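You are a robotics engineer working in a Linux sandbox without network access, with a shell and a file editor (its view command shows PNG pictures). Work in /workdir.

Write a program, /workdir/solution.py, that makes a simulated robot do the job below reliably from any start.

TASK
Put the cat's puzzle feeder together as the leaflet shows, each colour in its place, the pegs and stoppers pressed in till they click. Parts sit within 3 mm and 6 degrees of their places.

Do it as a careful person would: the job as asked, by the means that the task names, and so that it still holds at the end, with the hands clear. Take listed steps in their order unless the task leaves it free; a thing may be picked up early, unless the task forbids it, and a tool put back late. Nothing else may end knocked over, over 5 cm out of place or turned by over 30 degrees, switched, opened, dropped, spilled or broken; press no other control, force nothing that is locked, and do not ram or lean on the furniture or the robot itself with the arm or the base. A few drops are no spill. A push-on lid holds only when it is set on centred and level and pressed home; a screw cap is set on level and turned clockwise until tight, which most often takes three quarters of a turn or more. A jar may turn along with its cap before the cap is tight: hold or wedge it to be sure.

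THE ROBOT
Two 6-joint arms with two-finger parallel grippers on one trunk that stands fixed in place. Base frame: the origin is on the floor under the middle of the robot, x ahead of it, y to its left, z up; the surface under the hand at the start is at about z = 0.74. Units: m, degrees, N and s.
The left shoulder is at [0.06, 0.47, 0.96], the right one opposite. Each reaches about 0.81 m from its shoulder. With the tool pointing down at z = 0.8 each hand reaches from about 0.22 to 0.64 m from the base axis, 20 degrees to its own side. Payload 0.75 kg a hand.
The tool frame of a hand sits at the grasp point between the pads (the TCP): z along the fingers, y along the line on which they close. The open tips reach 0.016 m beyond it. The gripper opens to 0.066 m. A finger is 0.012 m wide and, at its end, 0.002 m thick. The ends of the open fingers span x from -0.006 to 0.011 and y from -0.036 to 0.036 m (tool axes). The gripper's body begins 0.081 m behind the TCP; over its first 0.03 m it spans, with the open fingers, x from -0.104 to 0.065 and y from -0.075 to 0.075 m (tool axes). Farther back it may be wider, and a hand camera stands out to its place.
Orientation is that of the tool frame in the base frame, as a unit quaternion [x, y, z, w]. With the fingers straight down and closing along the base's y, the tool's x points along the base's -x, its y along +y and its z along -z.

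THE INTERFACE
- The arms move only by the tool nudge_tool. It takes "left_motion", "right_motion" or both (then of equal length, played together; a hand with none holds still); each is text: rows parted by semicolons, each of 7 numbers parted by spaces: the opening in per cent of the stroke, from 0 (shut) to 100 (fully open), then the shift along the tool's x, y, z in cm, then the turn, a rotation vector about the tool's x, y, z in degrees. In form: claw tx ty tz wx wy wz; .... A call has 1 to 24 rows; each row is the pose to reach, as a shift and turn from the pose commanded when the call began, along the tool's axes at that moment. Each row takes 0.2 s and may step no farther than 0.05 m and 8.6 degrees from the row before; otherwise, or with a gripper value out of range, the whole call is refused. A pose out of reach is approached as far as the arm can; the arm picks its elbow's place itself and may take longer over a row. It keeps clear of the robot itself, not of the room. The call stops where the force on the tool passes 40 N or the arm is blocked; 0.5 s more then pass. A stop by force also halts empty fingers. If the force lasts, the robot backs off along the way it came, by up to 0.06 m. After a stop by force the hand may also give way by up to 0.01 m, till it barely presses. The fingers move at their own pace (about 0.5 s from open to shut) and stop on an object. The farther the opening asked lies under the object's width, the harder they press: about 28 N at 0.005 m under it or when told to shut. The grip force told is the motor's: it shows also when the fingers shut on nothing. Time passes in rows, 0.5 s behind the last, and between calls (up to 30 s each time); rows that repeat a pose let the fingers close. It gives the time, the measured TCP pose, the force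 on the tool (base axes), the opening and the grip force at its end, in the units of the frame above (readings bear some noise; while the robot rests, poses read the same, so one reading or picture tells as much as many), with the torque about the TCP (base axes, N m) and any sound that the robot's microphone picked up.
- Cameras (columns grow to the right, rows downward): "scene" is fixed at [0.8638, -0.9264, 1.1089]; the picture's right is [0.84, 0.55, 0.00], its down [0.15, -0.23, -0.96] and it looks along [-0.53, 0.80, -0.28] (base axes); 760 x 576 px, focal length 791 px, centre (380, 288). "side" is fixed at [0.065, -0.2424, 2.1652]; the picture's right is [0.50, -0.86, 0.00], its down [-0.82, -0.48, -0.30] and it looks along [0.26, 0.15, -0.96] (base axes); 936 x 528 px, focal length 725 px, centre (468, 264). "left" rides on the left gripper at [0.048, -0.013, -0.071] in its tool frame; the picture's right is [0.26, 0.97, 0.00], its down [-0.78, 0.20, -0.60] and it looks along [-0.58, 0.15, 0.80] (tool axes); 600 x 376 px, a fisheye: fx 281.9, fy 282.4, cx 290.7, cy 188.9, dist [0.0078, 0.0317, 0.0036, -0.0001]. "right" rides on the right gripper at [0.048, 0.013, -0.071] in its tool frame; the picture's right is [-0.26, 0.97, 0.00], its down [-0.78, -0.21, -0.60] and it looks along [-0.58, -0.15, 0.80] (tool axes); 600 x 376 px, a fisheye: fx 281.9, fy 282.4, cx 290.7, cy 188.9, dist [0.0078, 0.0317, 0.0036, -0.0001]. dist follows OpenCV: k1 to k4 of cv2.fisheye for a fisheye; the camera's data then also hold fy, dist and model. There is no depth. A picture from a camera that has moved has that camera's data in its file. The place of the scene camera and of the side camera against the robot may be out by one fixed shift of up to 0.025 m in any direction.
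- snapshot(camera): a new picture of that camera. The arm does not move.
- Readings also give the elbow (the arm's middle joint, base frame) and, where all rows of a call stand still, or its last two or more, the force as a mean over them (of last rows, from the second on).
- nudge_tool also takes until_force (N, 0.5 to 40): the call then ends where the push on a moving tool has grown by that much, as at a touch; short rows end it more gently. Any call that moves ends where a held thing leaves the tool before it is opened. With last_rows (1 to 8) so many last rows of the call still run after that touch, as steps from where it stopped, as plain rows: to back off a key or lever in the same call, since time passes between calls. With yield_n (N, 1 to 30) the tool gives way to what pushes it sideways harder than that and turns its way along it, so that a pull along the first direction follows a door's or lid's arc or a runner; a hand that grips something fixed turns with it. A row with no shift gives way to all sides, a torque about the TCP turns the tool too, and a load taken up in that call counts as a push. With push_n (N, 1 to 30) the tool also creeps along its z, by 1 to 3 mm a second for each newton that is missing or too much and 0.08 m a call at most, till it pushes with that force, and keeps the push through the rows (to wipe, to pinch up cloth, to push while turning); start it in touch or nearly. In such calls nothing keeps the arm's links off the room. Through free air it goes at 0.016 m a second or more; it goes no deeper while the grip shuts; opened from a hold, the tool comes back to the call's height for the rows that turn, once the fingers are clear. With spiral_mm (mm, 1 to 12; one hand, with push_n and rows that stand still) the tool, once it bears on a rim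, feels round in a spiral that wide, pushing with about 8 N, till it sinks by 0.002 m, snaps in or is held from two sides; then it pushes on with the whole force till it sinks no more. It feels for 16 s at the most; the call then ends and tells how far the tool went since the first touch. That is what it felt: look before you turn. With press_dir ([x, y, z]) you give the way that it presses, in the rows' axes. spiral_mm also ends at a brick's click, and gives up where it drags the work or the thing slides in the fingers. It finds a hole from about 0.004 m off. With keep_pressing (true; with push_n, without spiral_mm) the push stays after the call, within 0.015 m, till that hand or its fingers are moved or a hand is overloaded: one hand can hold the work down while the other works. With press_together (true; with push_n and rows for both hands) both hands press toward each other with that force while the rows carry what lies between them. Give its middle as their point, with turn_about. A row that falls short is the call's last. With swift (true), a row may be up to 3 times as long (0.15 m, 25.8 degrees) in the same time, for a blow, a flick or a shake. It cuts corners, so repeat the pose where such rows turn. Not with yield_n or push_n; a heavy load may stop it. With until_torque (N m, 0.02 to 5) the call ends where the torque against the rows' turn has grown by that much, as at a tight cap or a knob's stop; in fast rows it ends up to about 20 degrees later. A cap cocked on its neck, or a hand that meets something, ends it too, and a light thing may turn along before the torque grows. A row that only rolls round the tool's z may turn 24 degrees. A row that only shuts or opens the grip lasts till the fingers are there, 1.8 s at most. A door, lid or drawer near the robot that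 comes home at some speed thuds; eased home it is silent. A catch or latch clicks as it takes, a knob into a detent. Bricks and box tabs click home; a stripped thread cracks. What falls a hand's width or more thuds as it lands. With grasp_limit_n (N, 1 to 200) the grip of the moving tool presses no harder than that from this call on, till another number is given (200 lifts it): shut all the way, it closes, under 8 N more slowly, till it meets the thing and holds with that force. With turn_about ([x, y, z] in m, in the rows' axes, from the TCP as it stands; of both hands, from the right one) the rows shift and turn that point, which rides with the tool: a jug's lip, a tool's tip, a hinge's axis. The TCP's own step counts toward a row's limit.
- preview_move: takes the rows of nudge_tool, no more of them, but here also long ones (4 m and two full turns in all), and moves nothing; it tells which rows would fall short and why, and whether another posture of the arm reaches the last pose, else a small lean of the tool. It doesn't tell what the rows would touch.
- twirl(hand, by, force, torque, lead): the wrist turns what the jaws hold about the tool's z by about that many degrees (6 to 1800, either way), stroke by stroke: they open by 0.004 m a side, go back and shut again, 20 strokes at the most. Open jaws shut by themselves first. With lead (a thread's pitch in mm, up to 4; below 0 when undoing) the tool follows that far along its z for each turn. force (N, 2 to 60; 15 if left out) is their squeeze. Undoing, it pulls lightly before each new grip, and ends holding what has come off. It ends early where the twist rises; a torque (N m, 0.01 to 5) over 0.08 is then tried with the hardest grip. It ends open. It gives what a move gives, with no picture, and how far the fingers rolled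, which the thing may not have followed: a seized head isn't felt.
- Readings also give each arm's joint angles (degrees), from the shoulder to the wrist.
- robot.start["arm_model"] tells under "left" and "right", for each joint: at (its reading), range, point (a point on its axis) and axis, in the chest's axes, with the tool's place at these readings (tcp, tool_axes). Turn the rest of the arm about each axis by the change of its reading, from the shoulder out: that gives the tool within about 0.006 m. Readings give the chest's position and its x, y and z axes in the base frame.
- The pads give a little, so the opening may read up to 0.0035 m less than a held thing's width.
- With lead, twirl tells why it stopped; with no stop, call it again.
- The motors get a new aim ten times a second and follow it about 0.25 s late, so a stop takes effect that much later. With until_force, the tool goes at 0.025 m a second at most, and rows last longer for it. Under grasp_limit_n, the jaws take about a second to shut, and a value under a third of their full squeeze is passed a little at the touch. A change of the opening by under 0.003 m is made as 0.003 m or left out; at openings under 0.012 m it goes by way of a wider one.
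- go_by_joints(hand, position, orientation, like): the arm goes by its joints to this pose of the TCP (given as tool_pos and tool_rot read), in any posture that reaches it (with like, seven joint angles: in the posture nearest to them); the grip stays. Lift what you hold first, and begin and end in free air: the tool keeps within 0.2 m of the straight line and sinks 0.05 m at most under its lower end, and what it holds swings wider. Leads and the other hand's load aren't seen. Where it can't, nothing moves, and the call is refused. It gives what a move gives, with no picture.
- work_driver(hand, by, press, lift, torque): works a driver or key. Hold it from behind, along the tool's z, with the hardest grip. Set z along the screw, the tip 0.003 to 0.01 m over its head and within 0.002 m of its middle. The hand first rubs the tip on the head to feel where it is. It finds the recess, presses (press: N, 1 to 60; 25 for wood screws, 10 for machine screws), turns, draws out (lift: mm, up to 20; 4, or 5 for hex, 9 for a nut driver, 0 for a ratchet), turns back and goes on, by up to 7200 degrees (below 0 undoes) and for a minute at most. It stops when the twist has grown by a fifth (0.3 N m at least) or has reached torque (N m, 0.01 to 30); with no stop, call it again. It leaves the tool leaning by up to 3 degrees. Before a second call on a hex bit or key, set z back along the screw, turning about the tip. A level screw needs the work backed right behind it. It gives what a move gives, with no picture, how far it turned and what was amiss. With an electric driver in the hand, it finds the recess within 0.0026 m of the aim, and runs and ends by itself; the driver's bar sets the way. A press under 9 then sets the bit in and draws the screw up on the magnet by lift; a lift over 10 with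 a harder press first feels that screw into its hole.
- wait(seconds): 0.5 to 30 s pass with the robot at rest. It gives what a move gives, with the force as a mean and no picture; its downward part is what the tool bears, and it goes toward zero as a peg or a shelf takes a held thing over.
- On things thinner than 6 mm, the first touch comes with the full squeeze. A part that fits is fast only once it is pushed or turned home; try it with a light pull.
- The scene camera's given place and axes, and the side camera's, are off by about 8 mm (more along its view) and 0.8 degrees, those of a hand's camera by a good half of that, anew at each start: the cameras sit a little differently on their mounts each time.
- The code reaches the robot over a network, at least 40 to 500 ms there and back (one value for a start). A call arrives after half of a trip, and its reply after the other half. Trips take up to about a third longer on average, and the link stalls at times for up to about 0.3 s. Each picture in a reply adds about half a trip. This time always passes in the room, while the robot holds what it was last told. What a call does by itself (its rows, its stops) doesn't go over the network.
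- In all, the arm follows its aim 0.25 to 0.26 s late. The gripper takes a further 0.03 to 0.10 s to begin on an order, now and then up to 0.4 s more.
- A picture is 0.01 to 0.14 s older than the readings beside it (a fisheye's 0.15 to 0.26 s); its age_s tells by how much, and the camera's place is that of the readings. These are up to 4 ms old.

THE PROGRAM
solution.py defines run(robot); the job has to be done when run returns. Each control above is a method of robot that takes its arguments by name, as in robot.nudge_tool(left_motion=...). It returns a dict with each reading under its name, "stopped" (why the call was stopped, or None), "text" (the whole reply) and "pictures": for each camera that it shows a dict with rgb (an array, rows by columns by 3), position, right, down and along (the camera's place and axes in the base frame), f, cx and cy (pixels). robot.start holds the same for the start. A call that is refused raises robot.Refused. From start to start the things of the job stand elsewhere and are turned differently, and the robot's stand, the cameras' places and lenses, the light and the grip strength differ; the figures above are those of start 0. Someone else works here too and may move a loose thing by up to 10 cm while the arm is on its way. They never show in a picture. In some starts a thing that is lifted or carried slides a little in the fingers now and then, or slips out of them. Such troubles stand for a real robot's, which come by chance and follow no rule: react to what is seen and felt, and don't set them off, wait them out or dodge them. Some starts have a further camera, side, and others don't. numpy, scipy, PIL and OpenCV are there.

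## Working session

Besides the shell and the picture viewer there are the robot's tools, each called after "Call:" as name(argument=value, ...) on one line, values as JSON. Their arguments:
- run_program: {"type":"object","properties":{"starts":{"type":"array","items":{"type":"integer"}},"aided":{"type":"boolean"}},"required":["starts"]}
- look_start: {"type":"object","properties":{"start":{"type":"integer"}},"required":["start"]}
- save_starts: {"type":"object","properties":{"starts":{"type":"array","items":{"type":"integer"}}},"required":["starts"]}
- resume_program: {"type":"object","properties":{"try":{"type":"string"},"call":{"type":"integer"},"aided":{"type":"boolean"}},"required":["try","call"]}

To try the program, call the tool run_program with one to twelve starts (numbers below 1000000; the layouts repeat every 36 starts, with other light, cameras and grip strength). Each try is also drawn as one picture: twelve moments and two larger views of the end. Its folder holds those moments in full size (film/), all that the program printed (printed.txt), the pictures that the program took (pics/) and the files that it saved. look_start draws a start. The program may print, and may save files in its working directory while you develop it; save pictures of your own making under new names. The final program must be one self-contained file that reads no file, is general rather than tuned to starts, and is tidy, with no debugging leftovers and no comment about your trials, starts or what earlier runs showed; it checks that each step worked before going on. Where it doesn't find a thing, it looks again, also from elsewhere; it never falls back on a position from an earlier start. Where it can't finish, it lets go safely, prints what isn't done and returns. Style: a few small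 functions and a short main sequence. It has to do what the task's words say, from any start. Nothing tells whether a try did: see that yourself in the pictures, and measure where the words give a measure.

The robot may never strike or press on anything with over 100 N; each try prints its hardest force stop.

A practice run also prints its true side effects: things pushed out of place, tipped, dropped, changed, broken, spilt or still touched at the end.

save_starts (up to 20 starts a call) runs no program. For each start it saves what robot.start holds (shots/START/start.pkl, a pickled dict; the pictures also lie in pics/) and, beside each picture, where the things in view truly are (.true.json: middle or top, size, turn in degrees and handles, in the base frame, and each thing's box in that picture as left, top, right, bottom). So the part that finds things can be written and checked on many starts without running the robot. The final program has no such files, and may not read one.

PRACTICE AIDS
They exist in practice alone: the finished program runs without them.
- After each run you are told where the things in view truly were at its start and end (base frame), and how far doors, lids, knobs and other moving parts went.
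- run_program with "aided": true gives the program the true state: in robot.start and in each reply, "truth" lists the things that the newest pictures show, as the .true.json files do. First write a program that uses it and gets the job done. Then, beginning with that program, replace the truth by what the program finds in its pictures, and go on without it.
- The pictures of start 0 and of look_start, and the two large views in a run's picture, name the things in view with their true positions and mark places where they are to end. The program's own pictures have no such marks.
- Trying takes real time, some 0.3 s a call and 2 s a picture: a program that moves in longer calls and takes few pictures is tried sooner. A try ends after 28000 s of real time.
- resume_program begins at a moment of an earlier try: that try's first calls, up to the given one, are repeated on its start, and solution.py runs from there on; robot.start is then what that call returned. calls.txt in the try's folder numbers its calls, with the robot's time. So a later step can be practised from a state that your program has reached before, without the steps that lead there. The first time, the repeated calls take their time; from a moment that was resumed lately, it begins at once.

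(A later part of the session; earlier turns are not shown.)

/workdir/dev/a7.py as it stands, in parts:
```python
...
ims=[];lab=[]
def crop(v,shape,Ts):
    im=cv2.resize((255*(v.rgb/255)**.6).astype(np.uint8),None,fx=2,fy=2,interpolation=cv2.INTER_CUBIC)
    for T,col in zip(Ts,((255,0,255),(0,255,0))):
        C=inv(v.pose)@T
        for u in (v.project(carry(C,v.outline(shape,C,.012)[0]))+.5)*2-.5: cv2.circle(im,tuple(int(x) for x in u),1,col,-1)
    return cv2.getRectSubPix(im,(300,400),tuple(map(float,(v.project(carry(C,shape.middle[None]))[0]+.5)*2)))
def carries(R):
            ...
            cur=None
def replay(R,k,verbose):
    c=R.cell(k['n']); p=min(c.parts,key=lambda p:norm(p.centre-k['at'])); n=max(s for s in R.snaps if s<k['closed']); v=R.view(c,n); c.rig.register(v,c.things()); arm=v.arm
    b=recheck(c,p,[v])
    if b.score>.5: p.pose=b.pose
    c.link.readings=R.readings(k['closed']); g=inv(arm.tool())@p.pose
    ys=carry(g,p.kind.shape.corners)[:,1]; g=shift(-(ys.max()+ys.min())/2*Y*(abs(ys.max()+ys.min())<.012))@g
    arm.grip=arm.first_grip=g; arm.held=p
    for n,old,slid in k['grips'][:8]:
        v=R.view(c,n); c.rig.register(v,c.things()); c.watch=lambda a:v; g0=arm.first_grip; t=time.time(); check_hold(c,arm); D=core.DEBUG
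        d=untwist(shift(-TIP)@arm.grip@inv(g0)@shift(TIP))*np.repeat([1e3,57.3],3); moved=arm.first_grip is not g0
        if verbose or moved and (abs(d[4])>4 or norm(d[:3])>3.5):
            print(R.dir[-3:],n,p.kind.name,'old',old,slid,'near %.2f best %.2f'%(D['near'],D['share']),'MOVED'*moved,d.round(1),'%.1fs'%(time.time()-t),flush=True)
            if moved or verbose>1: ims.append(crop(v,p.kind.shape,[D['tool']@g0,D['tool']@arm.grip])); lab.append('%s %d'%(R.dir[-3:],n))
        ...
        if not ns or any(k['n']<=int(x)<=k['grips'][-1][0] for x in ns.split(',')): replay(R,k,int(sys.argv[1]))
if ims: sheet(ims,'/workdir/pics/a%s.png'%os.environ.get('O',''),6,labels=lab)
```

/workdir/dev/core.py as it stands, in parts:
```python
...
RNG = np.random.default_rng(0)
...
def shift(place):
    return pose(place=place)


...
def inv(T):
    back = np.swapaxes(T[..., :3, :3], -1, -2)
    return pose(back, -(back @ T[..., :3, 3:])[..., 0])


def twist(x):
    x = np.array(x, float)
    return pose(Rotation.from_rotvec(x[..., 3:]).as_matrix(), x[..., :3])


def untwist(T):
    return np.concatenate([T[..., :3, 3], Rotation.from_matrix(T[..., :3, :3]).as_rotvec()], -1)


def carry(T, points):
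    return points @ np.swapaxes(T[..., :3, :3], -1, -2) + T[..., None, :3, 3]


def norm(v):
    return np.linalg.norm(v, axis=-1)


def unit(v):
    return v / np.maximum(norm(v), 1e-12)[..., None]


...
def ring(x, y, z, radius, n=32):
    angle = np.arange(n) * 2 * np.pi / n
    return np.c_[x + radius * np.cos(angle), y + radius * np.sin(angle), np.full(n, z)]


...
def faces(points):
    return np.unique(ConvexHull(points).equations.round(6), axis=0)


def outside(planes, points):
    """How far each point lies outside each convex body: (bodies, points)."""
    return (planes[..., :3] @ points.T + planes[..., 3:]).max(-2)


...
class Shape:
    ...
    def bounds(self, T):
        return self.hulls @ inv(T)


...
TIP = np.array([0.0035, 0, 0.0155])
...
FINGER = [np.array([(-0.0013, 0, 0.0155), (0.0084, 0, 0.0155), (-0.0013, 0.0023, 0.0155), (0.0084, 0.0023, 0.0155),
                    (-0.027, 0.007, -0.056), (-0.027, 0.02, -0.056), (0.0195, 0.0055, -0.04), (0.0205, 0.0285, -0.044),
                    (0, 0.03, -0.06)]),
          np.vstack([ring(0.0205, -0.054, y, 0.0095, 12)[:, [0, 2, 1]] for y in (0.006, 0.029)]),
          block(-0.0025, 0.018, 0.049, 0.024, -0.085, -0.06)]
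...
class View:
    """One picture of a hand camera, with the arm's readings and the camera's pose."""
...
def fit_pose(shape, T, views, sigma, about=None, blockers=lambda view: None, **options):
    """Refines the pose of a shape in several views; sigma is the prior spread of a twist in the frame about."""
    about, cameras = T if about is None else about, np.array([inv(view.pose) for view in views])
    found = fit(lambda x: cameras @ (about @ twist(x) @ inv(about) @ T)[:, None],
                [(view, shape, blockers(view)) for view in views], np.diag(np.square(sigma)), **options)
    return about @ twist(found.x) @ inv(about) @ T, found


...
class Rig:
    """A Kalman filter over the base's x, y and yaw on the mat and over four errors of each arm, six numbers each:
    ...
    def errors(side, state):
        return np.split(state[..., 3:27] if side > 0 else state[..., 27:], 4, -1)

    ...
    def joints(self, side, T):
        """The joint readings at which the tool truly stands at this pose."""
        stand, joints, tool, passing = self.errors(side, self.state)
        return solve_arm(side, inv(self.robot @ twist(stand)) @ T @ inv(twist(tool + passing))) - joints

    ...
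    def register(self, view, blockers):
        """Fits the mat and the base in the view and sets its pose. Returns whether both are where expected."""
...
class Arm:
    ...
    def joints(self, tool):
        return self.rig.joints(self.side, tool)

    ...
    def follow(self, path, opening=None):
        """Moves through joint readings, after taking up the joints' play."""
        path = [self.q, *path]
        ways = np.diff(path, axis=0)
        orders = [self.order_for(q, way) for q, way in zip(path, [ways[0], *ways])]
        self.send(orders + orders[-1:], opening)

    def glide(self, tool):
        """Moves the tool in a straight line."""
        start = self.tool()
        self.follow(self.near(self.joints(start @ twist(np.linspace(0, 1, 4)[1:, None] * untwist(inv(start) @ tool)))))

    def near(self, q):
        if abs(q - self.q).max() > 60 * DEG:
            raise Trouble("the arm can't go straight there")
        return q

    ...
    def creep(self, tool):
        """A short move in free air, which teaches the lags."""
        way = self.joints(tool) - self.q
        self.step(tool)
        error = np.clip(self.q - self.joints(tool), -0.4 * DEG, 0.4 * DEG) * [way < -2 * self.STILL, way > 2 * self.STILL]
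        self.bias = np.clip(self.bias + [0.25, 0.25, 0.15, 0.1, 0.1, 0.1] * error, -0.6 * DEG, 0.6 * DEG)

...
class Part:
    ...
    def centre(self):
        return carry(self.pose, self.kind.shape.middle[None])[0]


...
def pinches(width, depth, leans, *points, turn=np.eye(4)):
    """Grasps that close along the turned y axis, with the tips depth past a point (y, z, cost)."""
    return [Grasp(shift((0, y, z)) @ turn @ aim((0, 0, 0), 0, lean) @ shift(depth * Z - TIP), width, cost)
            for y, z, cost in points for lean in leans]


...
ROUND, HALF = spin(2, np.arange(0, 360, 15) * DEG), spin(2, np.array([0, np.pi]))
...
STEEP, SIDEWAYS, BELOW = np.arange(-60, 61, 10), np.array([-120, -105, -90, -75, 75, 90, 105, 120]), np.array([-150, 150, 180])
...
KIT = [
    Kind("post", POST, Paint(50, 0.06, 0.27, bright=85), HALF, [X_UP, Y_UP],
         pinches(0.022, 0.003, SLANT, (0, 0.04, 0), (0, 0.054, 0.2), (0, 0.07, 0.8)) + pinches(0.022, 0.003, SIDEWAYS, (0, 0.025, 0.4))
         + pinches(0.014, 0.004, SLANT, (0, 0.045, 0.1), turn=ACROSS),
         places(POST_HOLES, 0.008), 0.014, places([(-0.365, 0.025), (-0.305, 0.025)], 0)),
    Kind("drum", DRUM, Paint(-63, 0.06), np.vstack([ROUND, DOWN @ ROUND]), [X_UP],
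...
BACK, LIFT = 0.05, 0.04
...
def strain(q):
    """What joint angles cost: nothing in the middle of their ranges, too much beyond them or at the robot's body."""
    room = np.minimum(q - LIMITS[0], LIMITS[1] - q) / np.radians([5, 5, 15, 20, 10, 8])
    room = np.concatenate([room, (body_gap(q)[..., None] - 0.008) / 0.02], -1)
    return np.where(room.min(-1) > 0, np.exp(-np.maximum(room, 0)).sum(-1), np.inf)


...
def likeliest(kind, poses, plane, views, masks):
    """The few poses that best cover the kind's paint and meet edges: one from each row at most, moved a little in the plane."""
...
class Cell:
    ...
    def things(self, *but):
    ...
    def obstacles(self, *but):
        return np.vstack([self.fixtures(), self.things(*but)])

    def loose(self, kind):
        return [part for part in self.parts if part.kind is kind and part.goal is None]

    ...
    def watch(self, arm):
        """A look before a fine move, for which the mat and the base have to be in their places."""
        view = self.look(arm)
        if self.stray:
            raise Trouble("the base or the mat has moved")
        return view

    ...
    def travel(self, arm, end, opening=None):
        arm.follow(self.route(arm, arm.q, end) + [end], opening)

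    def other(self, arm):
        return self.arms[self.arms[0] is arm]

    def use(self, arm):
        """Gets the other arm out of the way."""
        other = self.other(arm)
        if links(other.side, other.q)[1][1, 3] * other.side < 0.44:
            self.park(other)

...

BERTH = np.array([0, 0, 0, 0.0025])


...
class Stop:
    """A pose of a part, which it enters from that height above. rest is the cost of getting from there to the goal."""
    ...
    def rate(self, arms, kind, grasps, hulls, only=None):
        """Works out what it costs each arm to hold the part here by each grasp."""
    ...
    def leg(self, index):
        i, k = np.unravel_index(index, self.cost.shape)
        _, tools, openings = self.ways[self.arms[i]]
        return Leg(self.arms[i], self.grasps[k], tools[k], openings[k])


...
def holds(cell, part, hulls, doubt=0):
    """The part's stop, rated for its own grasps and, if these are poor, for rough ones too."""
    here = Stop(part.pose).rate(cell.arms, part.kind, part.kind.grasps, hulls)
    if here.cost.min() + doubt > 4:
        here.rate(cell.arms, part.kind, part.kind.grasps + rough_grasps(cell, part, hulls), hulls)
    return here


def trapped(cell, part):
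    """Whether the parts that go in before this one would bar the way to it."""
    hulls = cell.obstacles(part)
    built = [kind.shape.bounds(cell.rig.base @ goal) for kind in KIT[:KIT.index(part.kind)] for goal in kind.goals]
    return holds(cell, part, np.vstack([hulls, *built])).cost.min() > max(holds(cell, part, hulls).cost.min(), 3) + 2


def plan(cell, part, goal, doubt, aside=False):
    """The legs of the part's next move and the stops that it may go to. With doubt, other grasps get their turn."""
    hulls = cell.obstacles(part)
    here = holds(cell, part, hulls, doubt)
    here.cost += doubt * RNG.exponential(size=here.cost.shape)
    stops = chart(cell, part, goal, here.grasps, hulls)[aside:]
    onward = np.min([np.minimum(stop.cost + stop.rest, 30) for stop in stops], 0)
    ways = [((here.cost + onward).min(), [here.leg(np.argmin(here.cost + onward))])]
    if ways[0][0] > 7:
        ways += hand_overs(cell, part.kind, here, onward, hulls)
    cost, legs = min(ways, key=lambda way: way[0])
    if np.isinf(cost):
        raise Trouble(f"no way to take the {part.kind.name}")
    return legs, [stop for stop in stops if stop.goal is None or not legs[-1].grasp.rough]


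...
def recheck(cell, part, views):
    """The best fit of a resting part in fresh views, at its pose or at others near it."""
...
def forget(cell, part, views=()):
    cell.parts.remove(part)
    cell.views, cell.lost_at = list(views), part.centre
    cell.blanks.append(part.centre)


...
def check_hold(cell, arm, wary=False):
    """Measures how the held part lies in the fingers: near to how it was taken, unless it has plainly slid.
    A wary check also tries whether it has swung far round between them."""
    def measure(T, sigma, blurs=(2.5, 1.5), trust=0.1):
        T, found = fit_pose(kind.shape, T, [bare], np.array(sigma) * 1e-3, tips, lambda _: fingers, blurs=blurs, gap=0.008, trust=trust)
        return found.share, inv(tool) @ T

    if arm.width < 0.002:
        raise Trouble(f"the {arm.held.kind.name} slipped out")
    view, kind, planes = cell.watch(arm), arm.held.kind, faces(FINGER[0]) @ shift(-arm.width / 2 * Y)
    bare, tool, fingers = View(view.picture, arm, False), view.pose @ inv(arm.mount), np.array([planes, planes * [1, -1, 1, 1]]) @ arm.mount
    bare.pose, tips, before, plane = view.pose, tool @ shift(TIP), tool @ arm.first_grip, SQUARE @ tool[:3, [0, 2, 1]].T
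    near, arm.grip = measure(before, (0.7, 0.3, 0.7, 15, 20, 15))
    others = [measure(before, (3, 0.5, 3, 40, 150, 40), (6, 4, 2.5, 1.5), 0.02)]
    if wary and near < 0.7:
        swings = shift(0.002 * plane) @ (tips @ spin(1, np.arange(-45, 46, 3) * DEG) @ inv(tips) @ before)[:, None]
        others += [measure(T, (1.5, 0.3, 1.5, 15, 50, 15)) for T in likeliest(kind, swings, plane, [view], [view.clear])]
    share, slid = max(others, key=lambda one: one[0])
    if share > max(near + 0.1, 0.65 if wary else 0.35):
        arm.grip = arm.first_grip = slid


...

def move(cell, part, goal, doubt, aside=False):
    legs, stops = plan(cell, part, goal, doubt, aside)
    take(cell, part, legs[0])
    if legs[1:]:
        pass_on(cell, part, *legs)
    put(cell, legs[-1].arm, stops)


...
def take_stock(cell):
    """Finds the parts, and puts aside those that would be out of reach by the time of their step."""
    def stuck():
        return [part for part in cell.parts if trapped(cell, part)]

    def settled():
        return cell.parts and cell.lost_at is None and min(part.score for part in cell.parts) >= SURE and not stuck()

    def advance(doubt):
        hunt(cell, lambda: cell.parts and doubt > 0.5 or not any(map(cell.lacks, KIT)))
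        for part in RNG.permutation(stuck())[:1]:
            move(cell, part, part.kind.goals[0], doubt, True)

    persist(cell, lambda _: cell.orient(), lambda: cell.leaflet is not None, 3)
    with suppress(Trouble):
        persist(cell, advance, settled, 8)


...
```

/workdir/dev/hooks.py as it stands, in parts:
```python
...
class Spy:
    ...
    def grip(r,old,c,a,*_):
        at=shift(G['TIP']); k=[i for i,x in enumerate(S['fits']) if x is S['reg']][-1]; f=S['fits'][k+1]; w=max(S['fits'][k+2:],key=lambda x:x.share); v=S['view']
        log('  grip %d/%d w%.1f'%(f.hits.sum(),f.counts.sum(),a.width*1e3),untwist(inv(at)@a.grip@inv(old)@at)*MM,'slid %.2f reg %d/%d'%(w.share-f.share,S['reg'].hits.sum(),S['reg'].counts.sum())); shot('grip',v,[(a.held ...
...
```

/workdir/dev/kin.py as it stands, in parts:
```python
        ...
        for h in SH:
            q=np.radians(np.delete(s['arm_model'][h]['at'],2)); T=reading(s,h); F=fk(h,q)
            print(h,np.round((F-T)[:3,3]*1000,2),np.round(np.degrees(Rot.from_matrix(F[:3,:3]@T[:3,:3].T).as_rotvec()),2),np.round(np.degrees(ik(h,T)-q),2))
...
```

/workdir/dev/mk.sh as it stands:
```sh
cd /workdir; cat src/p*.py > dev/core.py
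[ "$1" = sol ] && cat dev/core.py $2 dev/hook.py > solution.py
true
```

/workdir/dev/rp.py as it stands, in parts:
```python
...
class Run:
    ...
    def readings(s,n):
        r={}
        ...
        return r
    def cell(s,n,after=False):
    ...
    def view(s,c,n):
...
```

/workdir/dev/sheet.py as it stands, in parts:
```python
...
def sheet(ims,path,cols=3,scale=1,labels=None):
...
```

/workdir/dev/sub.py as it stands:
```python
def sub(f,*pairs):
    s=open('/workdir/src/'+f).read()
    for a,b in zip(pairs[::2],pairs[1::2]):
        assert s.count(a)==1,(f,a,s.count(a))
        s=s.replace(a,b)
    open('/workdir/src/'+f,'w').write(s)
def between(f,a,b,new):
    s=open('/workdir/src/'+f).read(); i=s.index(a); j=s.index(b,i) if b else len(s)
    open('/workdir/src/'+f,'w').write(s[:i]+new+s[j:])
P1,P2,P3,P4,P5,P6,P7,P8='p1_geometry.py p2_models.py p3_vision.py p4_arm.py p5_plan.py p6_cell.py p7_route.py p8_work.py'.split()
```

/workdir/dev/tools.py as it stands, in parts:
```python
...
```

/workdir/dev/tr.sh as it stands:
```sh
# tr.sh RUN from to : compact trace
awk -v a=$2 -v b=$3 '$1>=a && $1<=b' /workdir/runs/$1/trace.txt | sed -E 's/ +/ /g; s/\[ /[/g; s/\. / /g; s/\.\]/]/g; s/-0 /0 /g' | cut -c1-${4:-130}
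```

View /workdir/pics/a.png

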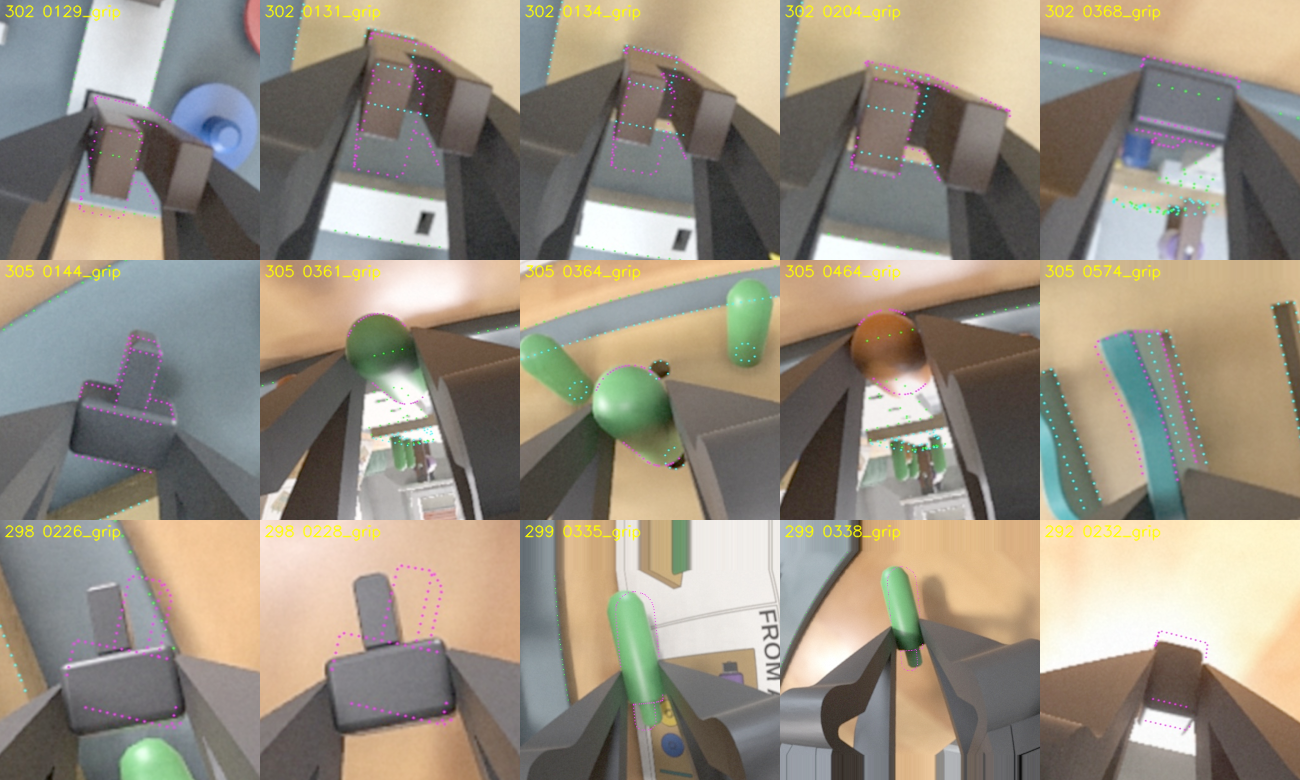

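```bash
cd /workdir/dev; export OMP_NUM_THREADS=1 OPENBLAS_NUM_THREADS=1; cat > c3.py <<'E'
"replays check_hold with a gravity scan"
src=open('a7.py').read(); exec(src[:src.index('def replay')])
def hold(cell, arm, view):
    def measure(T, sigma, blurs=(2.5, 1.5), trust=0.1):
        T, found = fit_pose(kind.shape, T, [bare], np.array(sigma) * 1e-3, tips, lambda _: fingers, blurs=blurs, gap=0.008, trust=trust)
        return found.share, inv(tool) @ T
    kind, planes = arm.held.kind, faces(FINGER[0]) @ shift(-arm.width / 2 * Y)
    bare, tool, fingers = View(view.picture, arm, False), view.pose @ inv(arm.mount), np.array([planes, planes * [1, -1, 1, 1]]) @ arm.mount
    bare.pose, tips, before = view.pose, tool @ shift(TIP), tool @ arm.first_grip
    near, arm.grip = measure(before, (0.7, 0.3, 0.7, 15, 20, 15))
    wide = measure(before, (3, 0.5, 3, 40, 150, 40), (6, 4, 2.5, 1.5), 0.02)
    down=tool[:3,[0,2]] @ -tool[2,[0,2]]
    drops=[measure(shift(d*down)@before,(1.5,.3,1.5,15,50,15)) for d in (.003,.006,.009,.012)] if near<.7 else [(0,0)]
    best=max(drops,key=lambda o:o[0]); g0=arm.first_grip
    share,slid=max([wide,best],key=lambda o:o[0])
    if share>max(near+.1,.35): arm.grip=arm.first_grip=slid
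    return near,wide[0],best[0],tool,g0,arm.first_grip is best[1]
def replay(R,k):
    if min(eval(o) if o!='0/0' else 0 for n,o,s in k['grips'])>.68: return
    c=R.cell(k['n']); p=min(c.parts,key=lambda p:norm(p.centre-k['at'])); n=max(s for s in R.snaps if s<k['closed']); v=R.view(c,n); c.rig.register(v,c.things()); arm=v.arm
    b=recheck(c,p,[v])
    if b.score>.5: p.pose=b.pose
    c.link.readings=R.readings(k['closed']); g=inv(arm.tool())@p.pose
    ys=carry(g,p.kind.shape.corners)[:,1]; g=shift(-(ys.max()+ys.min())/2*Y*(abs(ys.max()+ys.min())<.012))@g
    arm.grip=arm.first_grip=g; arm.held=p
    for n,old,slid in k['grips'][:4]:
        v=R.view(c,n); c.rig.register(v,c.things()); near,wide,drop,tool,g0,won=hold(c,arm,v)
        d=untwist(shift(-TIP)@arm.grip@inv(g0)@shift(TIP))*np.repeat([1e3,57.3],3)
        if won and norm(d[:3])>2.2:
            print(R.dir[-3:],n,p.kind.name,'near %.2f wide %.2f drop %.2f'%(near,wide,drop),d.round(1),flush=True)
            ims.append(cv2.resize(crop(v,p.kind.shape,[tool@g0,tool@arm.grip]),None,fx=.7,fy=.7,interpolation=cv2.INTER_AREA)); lab.append('%s %d'%(R.dir[-3:],n))
for name in sys.argv[1:]:
    R=Run(name)
    for k in carries(R): replay(R,k)
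if ims: sheet(ims,'/workdir/pics/a%s.png'%os.environ.get('O',''),7,labels=lab)
E
(O=1 timeout 560 python c3.py 019_start{302,305,292,294,295,297,298} > o1.txt 2>&1 &  O=2 timeout 560 python c3.py 019_start{299,300,301} 018_start{272,287,274,280} > o2.txt 2>&1; wait); cat o1.txt o2.txt
```

```text
302 129 post near 0.45 wide 0.41 drop 0.67 [-2.7 -0.1 11.2  0.7  0.5  0.2]
302 131 post near 0.55 wide 0.57 drop 0.74 [-1.9 -0.1  3.3 -0.3 -0.6 -0.1]
302 294 drum near 0.60 wide 0.67 drop 0.75 [-0.3  0.   2.3 -0.  -1.  -0.1]
302 368 stopper near 0.31 wide 0.35 drop 0.53 [ 2.3  0.   2.3 -0.   0.1  0. ]
302 371 stopper near 0.28 wide 0.33 drop 0.57 [-4.3  0.   0.8 -0.  -0.8  0. ]
305 146 stopper near 0.58 wide 0.75 drop 0.81 [ 0.6  0.1  2.4  0.1  0.8 -0.1]
305 200 stopper near 0.63 wide 0.64 drop 0.82 [-0.6  0.1  2.3  0.   0.   0. ]
305 222 stopper near 0.58 wide 0.57 drop 0.77 [-4.6 -0.  11.   0.   3.3  0. ]
305 547 fence near 0.58 wide 0.61 drop 0.73 [-0.8 -0.2  4.8  0.   1.2 -0.6]
305 574 fence near 0.40 wide 0.40 drop 0.89 [ 0.1 -0.1  6.1  0.3 -0.4 -0.1]
305 605 fence near 0.60 wide 0.60 drop 0.78 [-0.2 -0.2  4.9  0.1  0.7 -0.7]
292 232 stopper near 0.20 wide 0.39 drop 0.39 [ 2.1  0.   3.  -0.   0.5 -0. ]
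292 235 stopper near 0.12 wide 0.19 drop 0.37 [-8.7  0.   3.8  0.  -0.9 -0. ]
292 295 tall peg near 0.27 wide 0.69 drop 0.74 [ 1.1 -0.1  2.   0.1 -0.4  0.2]
292 458 short peg near 0.59 wide 0.65 drop 0.72 [-0.4 -0.   2.6 -0.   0.2 -0. ]
292 522 short peg near 0.54 wide 0.54 drop 0.68 [-2.2 -0.1  5.3  0.1  0.5 -0.1]
292 575 fence near 0.60 wide 0.64 drop 0.70 [-0.9 -0.   2.8 -0.2  0.6 -0.1]
294 314 tall peg near 0.60 wide 0.65 drop 0.83 [-0.5 -0.   2.3  0.   0.7 -0.1]
294 349 tall peg near 0.62 wide 0.63 drop 0.72 [-1.8 -0.1  1.9 -0.   0.9  0. ]
294 592 fence near 0.64 wide 0.63 drop 0.84 [-0.6 -0.3  5.   0.1  0.8 -0.5]
294 619 fence near 0.58 wide 0.63 drop 0.79 [-1.2 -0.2  4.9 -0.1  0.5 -0.3]
295 158 stopper near 0.56 wide 0.64 drop 0.84 [-1.7  0.   2.   0.1 -0.1 -0.1]
295 160 stopper near 0.69 wide 0.66 drop 0.85 [-0.6  0.   2.6  0.1  0.3 -0.2]
295 371 short peg near 0.64 wide 0.70 drop 0.77 [-0.6 -0.1  2.4  0.2 -0.4 -0. ]
297 138 drum near 0.38 wide 0.63 drop 0.82 [-1.4 -0.   4.7  0.2 -1.7  0.5]
297 163 drum near 0.17 wide 0.59 drop 0.82 [-1.1 -0.1  4.6  0.1 -1.5  0.5]
297 212 stopper near 0.47 wide 0.46 drop 0.80 [-1.5  0.   2.8 -0.   1.7  0. ]
297 484 short peg near 0.25 wide 0.60 drop 0.69 [ 1.2 -0.1  2.6  0.2  1.2 -0.3]
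297 525 fence near 0.53 wide 0.62 drop 0.73 [-0.7 -0.1  2.7  0.2  0.7 -0.4]
298 253 stopper near 0.68 wide 0.70 drop 0.81 [-2.3 -0.   2.1  0.   0.2  0.1]
299 56 short peg near 0.58 wide 0.56 drop 0.69 [-1.3 -0.1  2.3  0.   0.4  0.2]
299 228 stopper near 0.45 wide 0.63 drop 0.67 [-2.  -0.   2.   0.   0.1  0. ]
299 385 short peg near 0.61 wide 0.66 drop 0.78 [-0.4 -0.1  2.5  0.3 -0.  -0.1]
299 449 short peg near 0.23 wide 0.46 drop 0.58 [-0.8  0.1  2.5  0.  -0.3 -0.2]
299 499 fence near 0.52 wide 0.53 drop 0.71 [-1.9 -0.3  5.   0.1  1.  -0.5]
299 545 fence near 0.63 wide 0.61 drop 0.83 [-0.4 -0.2  2.5  0.3 -0.7 -0.2]
272 205 drum near 0.44 wide 0.78 drop 0.85 [ 0.5  0.   2.5 -0.1 -0.3 -0.2]
287 247 tall peg near 0.53 wide 0.58 drop 0.72 [-1.5 -0.1  2.2  0.2  0.8  0.3]
287 373 short peg near 0.52 wide 0.64 drop 0.79 [-1.2 -0.   2.8  0.   0.8  0.1]
287 733 short peg near 0.32 wide 0.65 drop 0.73 [-0.4 -0.1  3.1 -0.   1.3  0. ]
287 917 fence near 0.50 wide 0.42 drop 0.78 [ 5.9 -0.  10.9 -0.1  1.6 -0.3]
287 922 fence near 0.50 wide 0.39 drop 0.62 [ 1.8  0.1  2.9 -0.2  1.3  0. ]
287 1138 fence near 0.64 wide 0.69 drop 0.74 [-1.5 -0.2  5.3 -0.8 -0.2  0.4]
287 1160 fence near 0.50 wide 0.48 drop 0.72 [-1.9 -0.1  5.5 -0.   0.2 -0.1]
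287 1246 well near 0.61 wide 0.81 drop 0.84 [ 0.6  0.   2.3 -0.1 -0.8  0. ]
274 105 post near 0.55 wide 0.71 drop 0.72 [-0.7 -0.   2.3  0.4 -0.2 -0.1]
274 205 stopper near 0.18 wide 0.47 drop 0.59 [ 2.7  0.   3.5 -0.  -0.7  0. ]
274 208 stopper near 0.05 wide 0.02 drop 0.38 [-9.3 -0.   8.1  0.  -0.4 -0. ]
274 211 stopper near 0.37 wide 0.38 drop 0.48 [-2.9  0.   5.1  0.   2.1 -0. ]
274 218 stopper near 0.46 wide 0.46 drop 0.58 [-4.6  0.   7.5 -0.   3.3 -0. ]
274 248 stopper near 0.35 wide 0.39 drop 0.59 [-0.6  0.   2.5  0.   0.1 -0.1]
274 640 fence near 0.61 wide 0.67 drop 0.75 [-2.  -0.2  4.8 -0.   0.1 -0.3]
```

```bash
cd /workdir/dev; sh tr.sh 019_start294 585 606 110; sh tr.sh 019_start305 570 592 110; sh tr.sh 019_start305 222 240 110; sh tr.sh 019_start292 230 256 110
```

```text
 587 closed w4.8 miss [-0.4 0.1 -0.8 0 -0.2 0 ]
 589 grip 90/108 w4.8 [-0.4 0 0 0.3 -0.1 -0.1] slid 0.08 reg 263/263
 589 place GOAL [94.3 -52.1 8 ] cost 0.5 rest 0.0 lean -5 q [46 43 76 -6 59 -132]
 592 grip 62/108 w4.8 [0.3 0 0.1 0 0 0 ] slid 0.03 reg 331/341
 594 at [0.5 -0.1 8.4] [0.1 -0.2 0 ] F [1 1 2]
 595 grip 77/107 w4.8 [-0.7 0 0 0 0.5 -0.4] slid 0.13 reg 275/286
 597 at [-0.8 -0.9 3.2] [-0.1 -0.1 0.2] F [-9 -8 2]
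 599 at [0.4 0.3 -5.2] [0.2 0.2 0.2] F [0 2 3]
 601 at [-0.3 -0.1 -13.8] [0 0.1 -0.2] F [-9 -10 3]
 603 at [-0.2 -0.2 -13.6] [0 0.1 -0.2] F [1 2 -1]
 603 let_go w4.8
 606 recheck 0.70 [0.2 0.3]
 606 DONE fence 27
 606 ===== fence [132 -52 8]
 606 plan fence [244.5 -84.6 19.5] up [0 0 1] right w6 o22 lean -5 c0.0 doubt 0.0 (False,)
 571 grip 73/100 w4.8 [0.2 0.1 0.1 -0.2 -0.2 0.1] slid -0.02 reg 246/246
 571 place GOAL [94.2 -52.9 8 ] cost 0.5 rest 0.0 lean -5 q [53 45 72 -6 59 -122]
 574 grip 38/92 w4.8 [0.1 0.1 0.1 0.2 -0.1 0.1] slid 0.01 reg 260/266
 576 at [2.5 -1.5 6.5] [-0.2 -0.4 -0.1] F [-4 -7 1]
 577 grip 43/92 w4.8 [-0.1 0.1 0.1 0.3 -0.1 0.3] slid 0.05 reg 213/224
 579 at [0.6 -0.4 2.8] [-0.1 -0.3 0 ] F [-8 -11 2]
 581 at [-0.2 -0.8 -6.9] [-0.2 -0.2 0 ] F [1 2 2]
 583 at [-0.3 -0.5 -10.3] [-0.2 0.1 -0.1] F [0 2 10]
 585 at [-0.4 -0.4 -10.4] [-0.2 0.1 -0.2] F [-2 -6 9]
 587 at [-0.3 -0.3 -10.5] [-0.2 0.1 -0.1] F [2 4 11]
 589 at [-0.3 -0.4 -10.3] [-0.2 0.1 -0.1] F [-2 -2 -2]
 589 let_go w4.8
 592 recheck 0.69 [0.6 0 ]
 592 DONE fence 31
 592 ===== fence [132 -52 8]
 592 plan fence [290.2 -85.1 19.7] up [0 0 1] right w6 o22 lean -5 c0.0 doubt 0.0 (False,)
 222 grip 30/46 w20.7 [0 0 0 0 -0.1 0 ] slid -0.03 reg 307/312
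 224 at [-1.2 0 8 ] [0.1 0.2 0 ] F [2 -1 3]
 225 grip 30/46 w20.7 [0 0 0 0 0 0] slid -0.03 reg 298/300
 227 at [-0.6 -0.5 3.4] [0 0.1 -0.1] F [0 0 2]
 229 at [-0.6 0.4 -6.5] [0.1 0 0 ] F [1 0 4]
 231 at [-1.2 -0.2 -11.8] [0.2 0.1 0 ] F [4 -1 6]
 233 at [-0.2 0.1 -12 ] [0.2 0 0.1] F [0 0 13]
 235 at [0 -0.1 -12.1] [0.4 0 0 ] F [-4 1 18]
 236 TEXT heard: snap
 237 at [0 0.1 -13 ] [0 -0.1 0.2] F [-6 2 20]
 239 at [0.1 -0.2 -12.8] [-0.2 0 0 ] F [-5 0 -0]
 239 let_go w20.7
 230 closed w13.0 miss [1.2 -1 -0.7 0.3 0.3 -0.1]
 232 grip 9/42 w13.0 [0 0 0 0 0 -0] slid 0.04 reg 21/21
 232 place GOAL [-134.2 59.7 93 ] cost 2.2 rest 0.0 lean -60 q [54 38 95 -90 46 -55]
 235 grip 10/42 w13.0 [-0.2 0 0 0 0 0 ] slid 0.12 reg 84/89
 237 at [-0.6 0.1 8.7] [-0.2 0 0.2] F [0 1 4]
 238 grip 8/42 w13.0 [-1.7 0 -0.9 0.1 -2.4 -0.1] slid 0.38 reg 105/108
 240 at [0.4 -0.7 0.8] [-0.4 -0.2 0.1] F [-2 3 4]
 242 at [1.7 -0.6 -5.6] [-0.2 -0.2 -0.4] F [0 0 4]
 244 at [-0.7 -1.1 -11.7] [-0.6 -0.3 0.5] F [-3 4 8]
 246 at [0.4 0.1 -11.9] [0.1 0.1 -0.1] F [-5 5 15]
 248 at [0.5 0 -12.1] [0.1 -0.1 0.1] F [-4 2 17]
 249 TEXT heard: snap
 250 at [0.9 -0.2 -13 ] [0.1 -0.6 0.4] F [-2 1 22]
 252 at [1 -0.1 -12.7] [0.1 -0.7 0.4] F [0 0 -1]
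 252 let_go w12.7
 254 DONE stopper 67
 254 ===== tall peg [45 70 22]
 254 plan tall peg [339.7 -166.5 10.2] up [1 0 0] right w18 o26 lean 43 c0.0 doubt 0.0 (False,)
```

View /workdir/pics/a1.png

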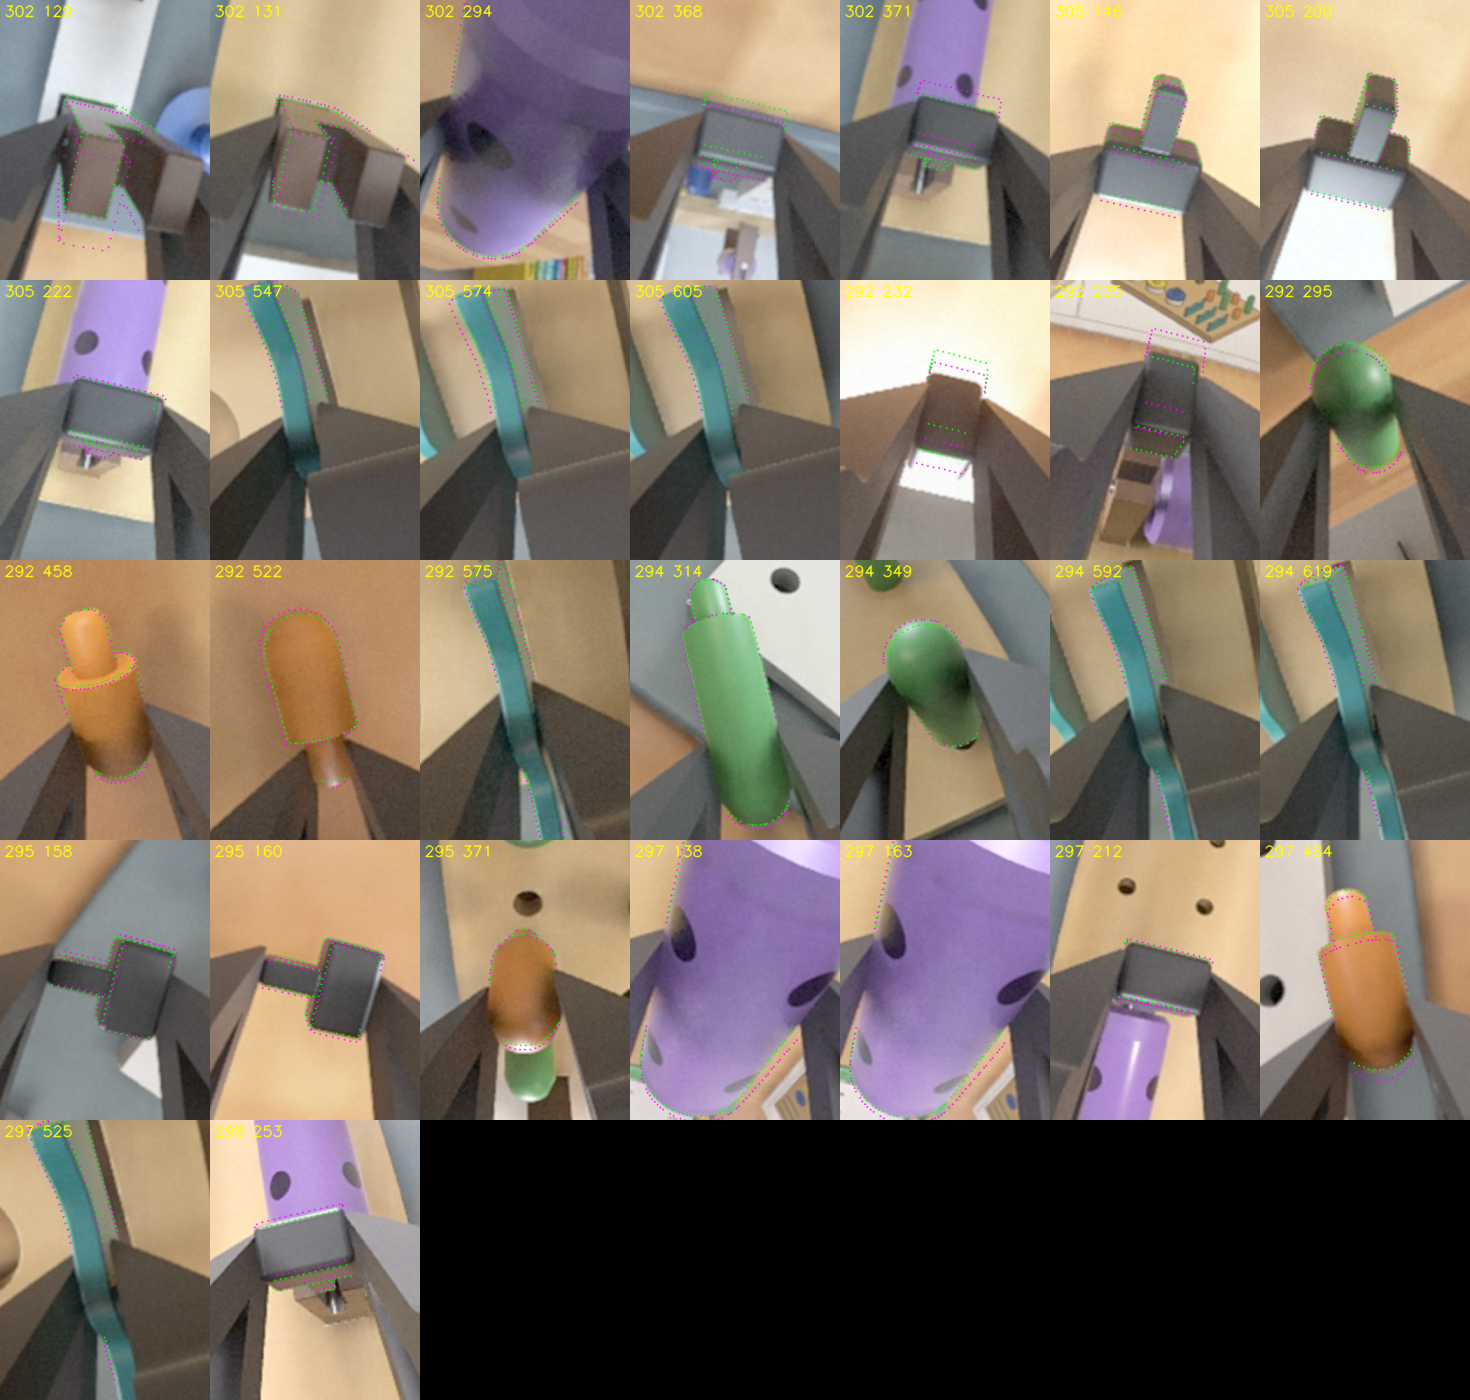

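```bash
cd /workdir/dev; export OMP_NUM_THREADS=1 OPENBLAS_NUM_THREADS=1; cat > e.py <<'E'
from sub import *
sub(P4,'''    def glide(self, tool):
        """Moves the tool in a straight line."""
        start = self.tool()
        self.follow(self.near(self.joints(start @ twist(np.linspace(0, 1, 4)[1:, None] * untwist(inv(start) @ tool)))))''',
'''    def glide(self, tool, rows=3):
        """Moves the tool in a straight line."""
        start = self.tool()
        self.follow(self.near(self.joints(start @ twist(np.linspace(0, 1, rows + 1)[1:, None] * untwist(inv(start) @ tool)))))''')
sub(P7,"BERTH = np.array([0, 0, 0, 0.0025])\n","BERTH, HARD = np.array([0, 0, 0, 0.0025]), 10\n")
between(P7,"def trapped(","def plan(",'''def obstacles_at_step(cell, part):
    """What will be in the way when the part's turn comes."""
    step = KIT.index(part.kind)
    built = [kind.shape.bounds(cell.rig.base @ goal) for kind in KIT[:step] for goal in kind.goals]
    return np.vstack([cell.obstacles(*[other for other in cell.parts if other.goal is None and other.kind in KIT[:step + 1]]), *built])


def trapped(cell, part):
    """Whether the part will be hard to take when its turn comes, or much harder than now."""
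    later = holds(cell, part, obstacles_at_step(cell, part)).cost.min()
    return later > HARD or later > 5 and later > holds(cell, part, cell.obstacles(part)).cost.min() + 2


def shoves(cell, part):
    """Ways to push a part with the fingertips to where it is easier to take: their cost, their leg and the shift."""
    def tips(point, width, hulls):
        return Stop(shift(point)).rate(cell.arms, replace(part.kind, turns=ROUND), pinches(width, 0, STEEP, (0, 0, 0)), hulls)

    hulls, rim = cell.obstacles(part), carry(part.pose, part.kind.shape.samples)
    middle, later = np.r_[part.centre[:2], rim[:, 2].min() + 0.008], obstacles_at_step(cell, part)
    for way in np.vstack([ring(0, 0, 0, length, 12) for length in (0.045, 0.085)]):
        passed, end = np.vstack([hulls @ shift(t * way) for t in np.linspace(0, 1, 5)]), middle + way
        if (outside(passed, rim) > -0.003).all() and abs(end[0]) < 0.5 and end[1] > -0.13:
            behind = middle + unit(way) * (((rim - middle) @ unit(way)).min() - 0.01)
            start = tips(behind, 0, np.vstack([passed, part.kind.shape.bounds(part.pose)]))
            start.cost += [strain(arm.joints(shift(way) @ start.ways[arm][1])) for arm in cell.arms]
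            if np.isfinite(start.cost).any():
                yield start.cost.min() + 3 * min(tips(end, 0.03, later).cost.min(), HARD), start.leg(start.cost.argmin()), way


''')
sub(P8,'''        others += [measure(T, (1.5, 0.3, 1.5, 15, 50, 15)) for T in likeliest(kind, swings, plane, [view], [view.clear])]
''','''        sunk = shift(np.outer([0.004, 0.008, 0.012], tool[:3, [0, 2]] @ -tool[2, [0, 2]])) @ before
        others += [measure(T, (1.5, 0.3, 1.5, 15, 50, 15)) for T in (*sunk, *likeliest(kind, swings, plane, [view], [view.clear]))]
''',"whether it has swung far round between them","whether it has sunk or swung far between them",
'''def move(cell, part, goal, doubt, aside=False):
    legs''','''def shove(cell, part, leg, way):
    """Pushes a part along slowly. It has to be looked for after that."""
    arm = leg.arm
    cell.use(arm)
    cell.travel(arm, arm.joints(leg.tool @ shift(-BACK * Z)), min(leg.opening, 0.008))
    cell.watch(arm)
    forget(cell, part)
    cell.lost_at = part.centre + way / 2
    arm.creep(leg.tool @ shift(-0.012 * Z))
    arm.step(leg.tool)
    arm.glide(shift(way) @ leg.tool, 16)
    arm.glide(shift(LIFT * Z) @ arm.tool())


def move(cell, part, goal, doubt, aside=False):
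    """Moves a part on toward its goal or aside. One that is too hard to take gets a shove instead."""
    if holds(cell, part, cell.obstacles(part)).cost.min() + 2 * doubt * RNG.random() > HARD:
        ways = list(shoves(cell, part))
        if ways:
            return shove(cell, part, *min(ways, key=lambda way: way[0] + doubt * RNG.exponential())[1:])
    legs''',"settled, 8)","settled, 12)")
E
python e.py; sh mk.sh; cat > c1.py <<'E'
from rp import *
import time
np.set_printoptions(precision=0,suppress=True,linewidth=200)
R=Run('019_start302')
for n in (100,119,390):
    c=R.cell(n); p=[p for p in c.loose(KIT[2]) if p.centre[1]>.1][0]; t=time.time()
    W=sorted(shoves(c,p),key=lambda w:w[0]); print(n,trapped(c,p),len(W),time.time()-t)
    for cost,l,way in W[:5]: print('   %.1f'%cost,l.arm.name,way*1e3,'o%.0f'%(l.opening*1e3),'lean %.0f'%np.degrees(np.arccos(-l.tool[2,2])),l.arm.joints(l.tool)*57.3)
E
python c1.py; cat > c4.py <<'E'
from rp import *
for d in sys.argv[1:]:
    R=Run(d); c=R.cell(0); out=[]
    for p in c.parts:
        h=c.obstacles(p); now=holds(c,p,h).cost.min(); later=holds(c,p,obstacles_at_step(c,p)).cost.min()
        if max(now,later)>5: out.append('%s(%.0f,%.0f) %.1f>%.1f%s'%(p.kind.name[:5],*p.centre[:2]*1e3,now,later,' T'*bool(trapped(c,p))))
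    print(d[-3:],' | '.join(out),flush=True)
E
(python c4.py $(cd ../runs; ls -d 019*) > o1.txt 2>&1 & python c4.py $(cd ../runs; ls -d 018* 016*) > o2.txt 2>&1; wait); cat o1.txt o2.txt
```

```text
100 True 0 0.2384498119354248
119 True 0 0.1988968849182129
390 True 0 0.22602295875549316
292 short(366,-106) 5.1>5.1
294 short(203,83) 5.4>5.9
295 
297 short(307,123) 5.2>5.2
298 stopp(-195,133) 6.2>2.5 | stopp(-8,130) 9.0>9.1
299 tall (19,170) 10.6>11.6 T | short(-38,137) 1.6>8.8 T | short(265,120) 7.6>4.5
300 
301 tall (212,-68) 5.2>5.2
302 stopp(-88,170) 13.0>inf T
305 
216 
217 
219 tall (203,60) 7.3>7.3 | stopp(-119,156) 5.2>5.9
221 tall (271,-144) 5.0>5.0 | short(238,1) 5.9>6.7 | well(-258,249) inf>inf T | stopp(-190,68) 5.2>5.2
224 
232 short(84,188) 5.0>6.3 | stopp(-151,151) 5.2>7.4 T
240 stopp(-107,123) 5.7>inf T
244 
253 stopp(-73,165) 6.3>6.3
254 short(394,22) 7.4>7.4 | stopp(-247,57) 5.7>2.2
257 short(239,1) 7.2>7.5 | stopp(-190,67) 5.5>5.5
267 tall (238,-0) 6.6>6.6 | stopp(-265,159) 5.3>1.6
272 
274 tall (257,-4) 5.3>5.3
276 drum(-397,277) 5.4>5.4 | stopp(-104,126) 5.7>inf T
280 
282 drum(-244,208) 5.7>5.7
287 short(320,120) 8.1>8.1
```

```bash
cd /workdir/dev; export OMP_NUM_THREADS=1 OPENBLAS_NUM_THREADS=1; cat > c1.py <<'E'
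from rp import *
np.set_printoptions(precision=1,suppress=True,linewidth=200)
R=Run('019_start302'); cell=c=R.cell(119); part=[p for p in c.loose(KIT[2]) if p.centre[1]>.1][0]
def tips(point, width, hulls):
    return Stop(shift(point)).rate(cell.arms, replace(part.kind, turns=ROUND), pinches(width, 0, STEEP, (0, 0, 0)), hulls)
hulls, rim = cell.obstacles(part), carry(part.pose, part.kind.shape.samples)
middle=np.r_[part.centre[:2], rim[:, 2].min() + 0.008]; print(middle*1e3,rim[:,2].min()*1e3, [(a.name,Rig.errors(a.side,c.rig.state)[0][:3]*1e3,Rig.errors(a.side,c.rig.state)[1]*57.3) for a in c.arms])
for way in ring(0,0,0,.045,12):
    passed=np.vstack([hulls @ shift(t * way) for t in np.linspace(0, 1, 5)])
    behind = middle + unit(way) * (((rim - middle) @ unit(way)).min() - 0.01); own=part.kind.shape.bounds(part.pose)
    print(way*1e3,'%.1f'%(outside(passed, rim).min()*1e3),[tips(behind,0,h).cost.min(1) for h in (hulls[:1],hulls,np.vstack([hulls,own]),np.vstack([passed,own]))])
print(c.link.robot.start['arm_model']['left'])
E
python c1.py | cut -c1-1200
```

```text
[-84.  176.7  -5.7] -13.698139334405445 [('right', array([ 2.9, 18.6,  3.5]), array([-5. , -0.1,  0.1,  4.1,  2. , -4.9])), ('left', array([52.3, 12.7,  3.2]), array([ 3.2, -0.3,  0.4,  0.4,  0.1, -1.1]))]
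[45.  0.  0.] -1.7 [array([inf, inf]), array([inf, inf]), array([inf, inf]), array([inf, inf])]
[39.  22.5  0. ] -1.7 [array([inf, 2.1]), array([inf, 8.7]), array([inf,  9.]), array([ inf, 33.2])]
[22.5 39.   0. ] -1.7 [array([2.8, 2.1]), array([ inf, 11.8]), array([ inf, 12.1]), array([ inf, 36.9])]
[ 0. 45.  0.] -2.3 [array([2.1, 2.7]), array([11.7,  inf]), array([12., inf]), array([27.8,  inf])]
[-22.5  39.    0. ] -1.7 [array([ 2., inf]), array([8.7, inf]), array([ 9., inf]), array([23.9,  inf])]
[-39.   22.5   0. ] -1.7 [array([2.1, inf]), array([7.8, inf]), array([8.1, inf]), array([32.3,  inf])]
[-45.   0.   0.] -1.7 [array([2.2, inf]), array([7.5, inf]), array([ 8., inf]), array([32., inf])]
[-39.  -22.5   0. ] -1.7 [array([inf, inf]), array([inf, inf]), array([inf, inf]), array([inf, inf])]
[-22.5 -39.    0. ] -5.5 [array([inf, inf]), array([inf, inf]), array([inf, inf]), array([inf, inf])]
[ -0. -45.   0.] -5.5 [array([inf, inf]), array([inf, inf]), array([inf, inf]), array([inf, inf])]
[ 22.5 -39.    0. ] -5.5 [array([inf, inf]), array([inf, inf]), array([inf, inf]), array([inf, inf])]
[ 39.  -22.5   0. ] -1.7 [array([inf, inf]), array([inf, inf]), array([inf, inf]), array([inf, inf])]
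{'at': [50.48, 9.81, 0.0, 72.48, 0.01, 98.9, 50.24], 'range': [[-175.0, 175.0], [-104.0, 70.0], [0.0, 0.0], [2.0, 178.0], [-175.0, 175.0], [-105.0, 126.0], [-175.0, 175.0]], 'point': [[0.06, 0.47, -0.048], [0.06, 0.47, 0.0], [0.06, 0.47, 0.0], [0.1299, 0.3853, 0.2855], [0.256, 0.2324, 0.3123], [0.319, 0.156, 0.3257], [0.3176, 0.1576, 0.221]], 'axis': [[0.0, 0.0, -1.0], [0.7714, 0.6363, 0.0], [0.0, 0.0, 0.0], [0.7714, 0.6363, 0.0], [-0.6305, 0.7645, -0.1342], [0.7715, 0.6363, -0.0002], [0.0134, -0.0158, 0.9998]], 'slides': [False, False, False, False, False, False, False], 'tcp': [0.3164, 0.1591, 0.126], 'tool_axes': [[-0.9999, 0.0034, 0.0126], [0.0036, 0.9999, 0.0158], [-0.0126, 0.0158, -0.9998]]}
```

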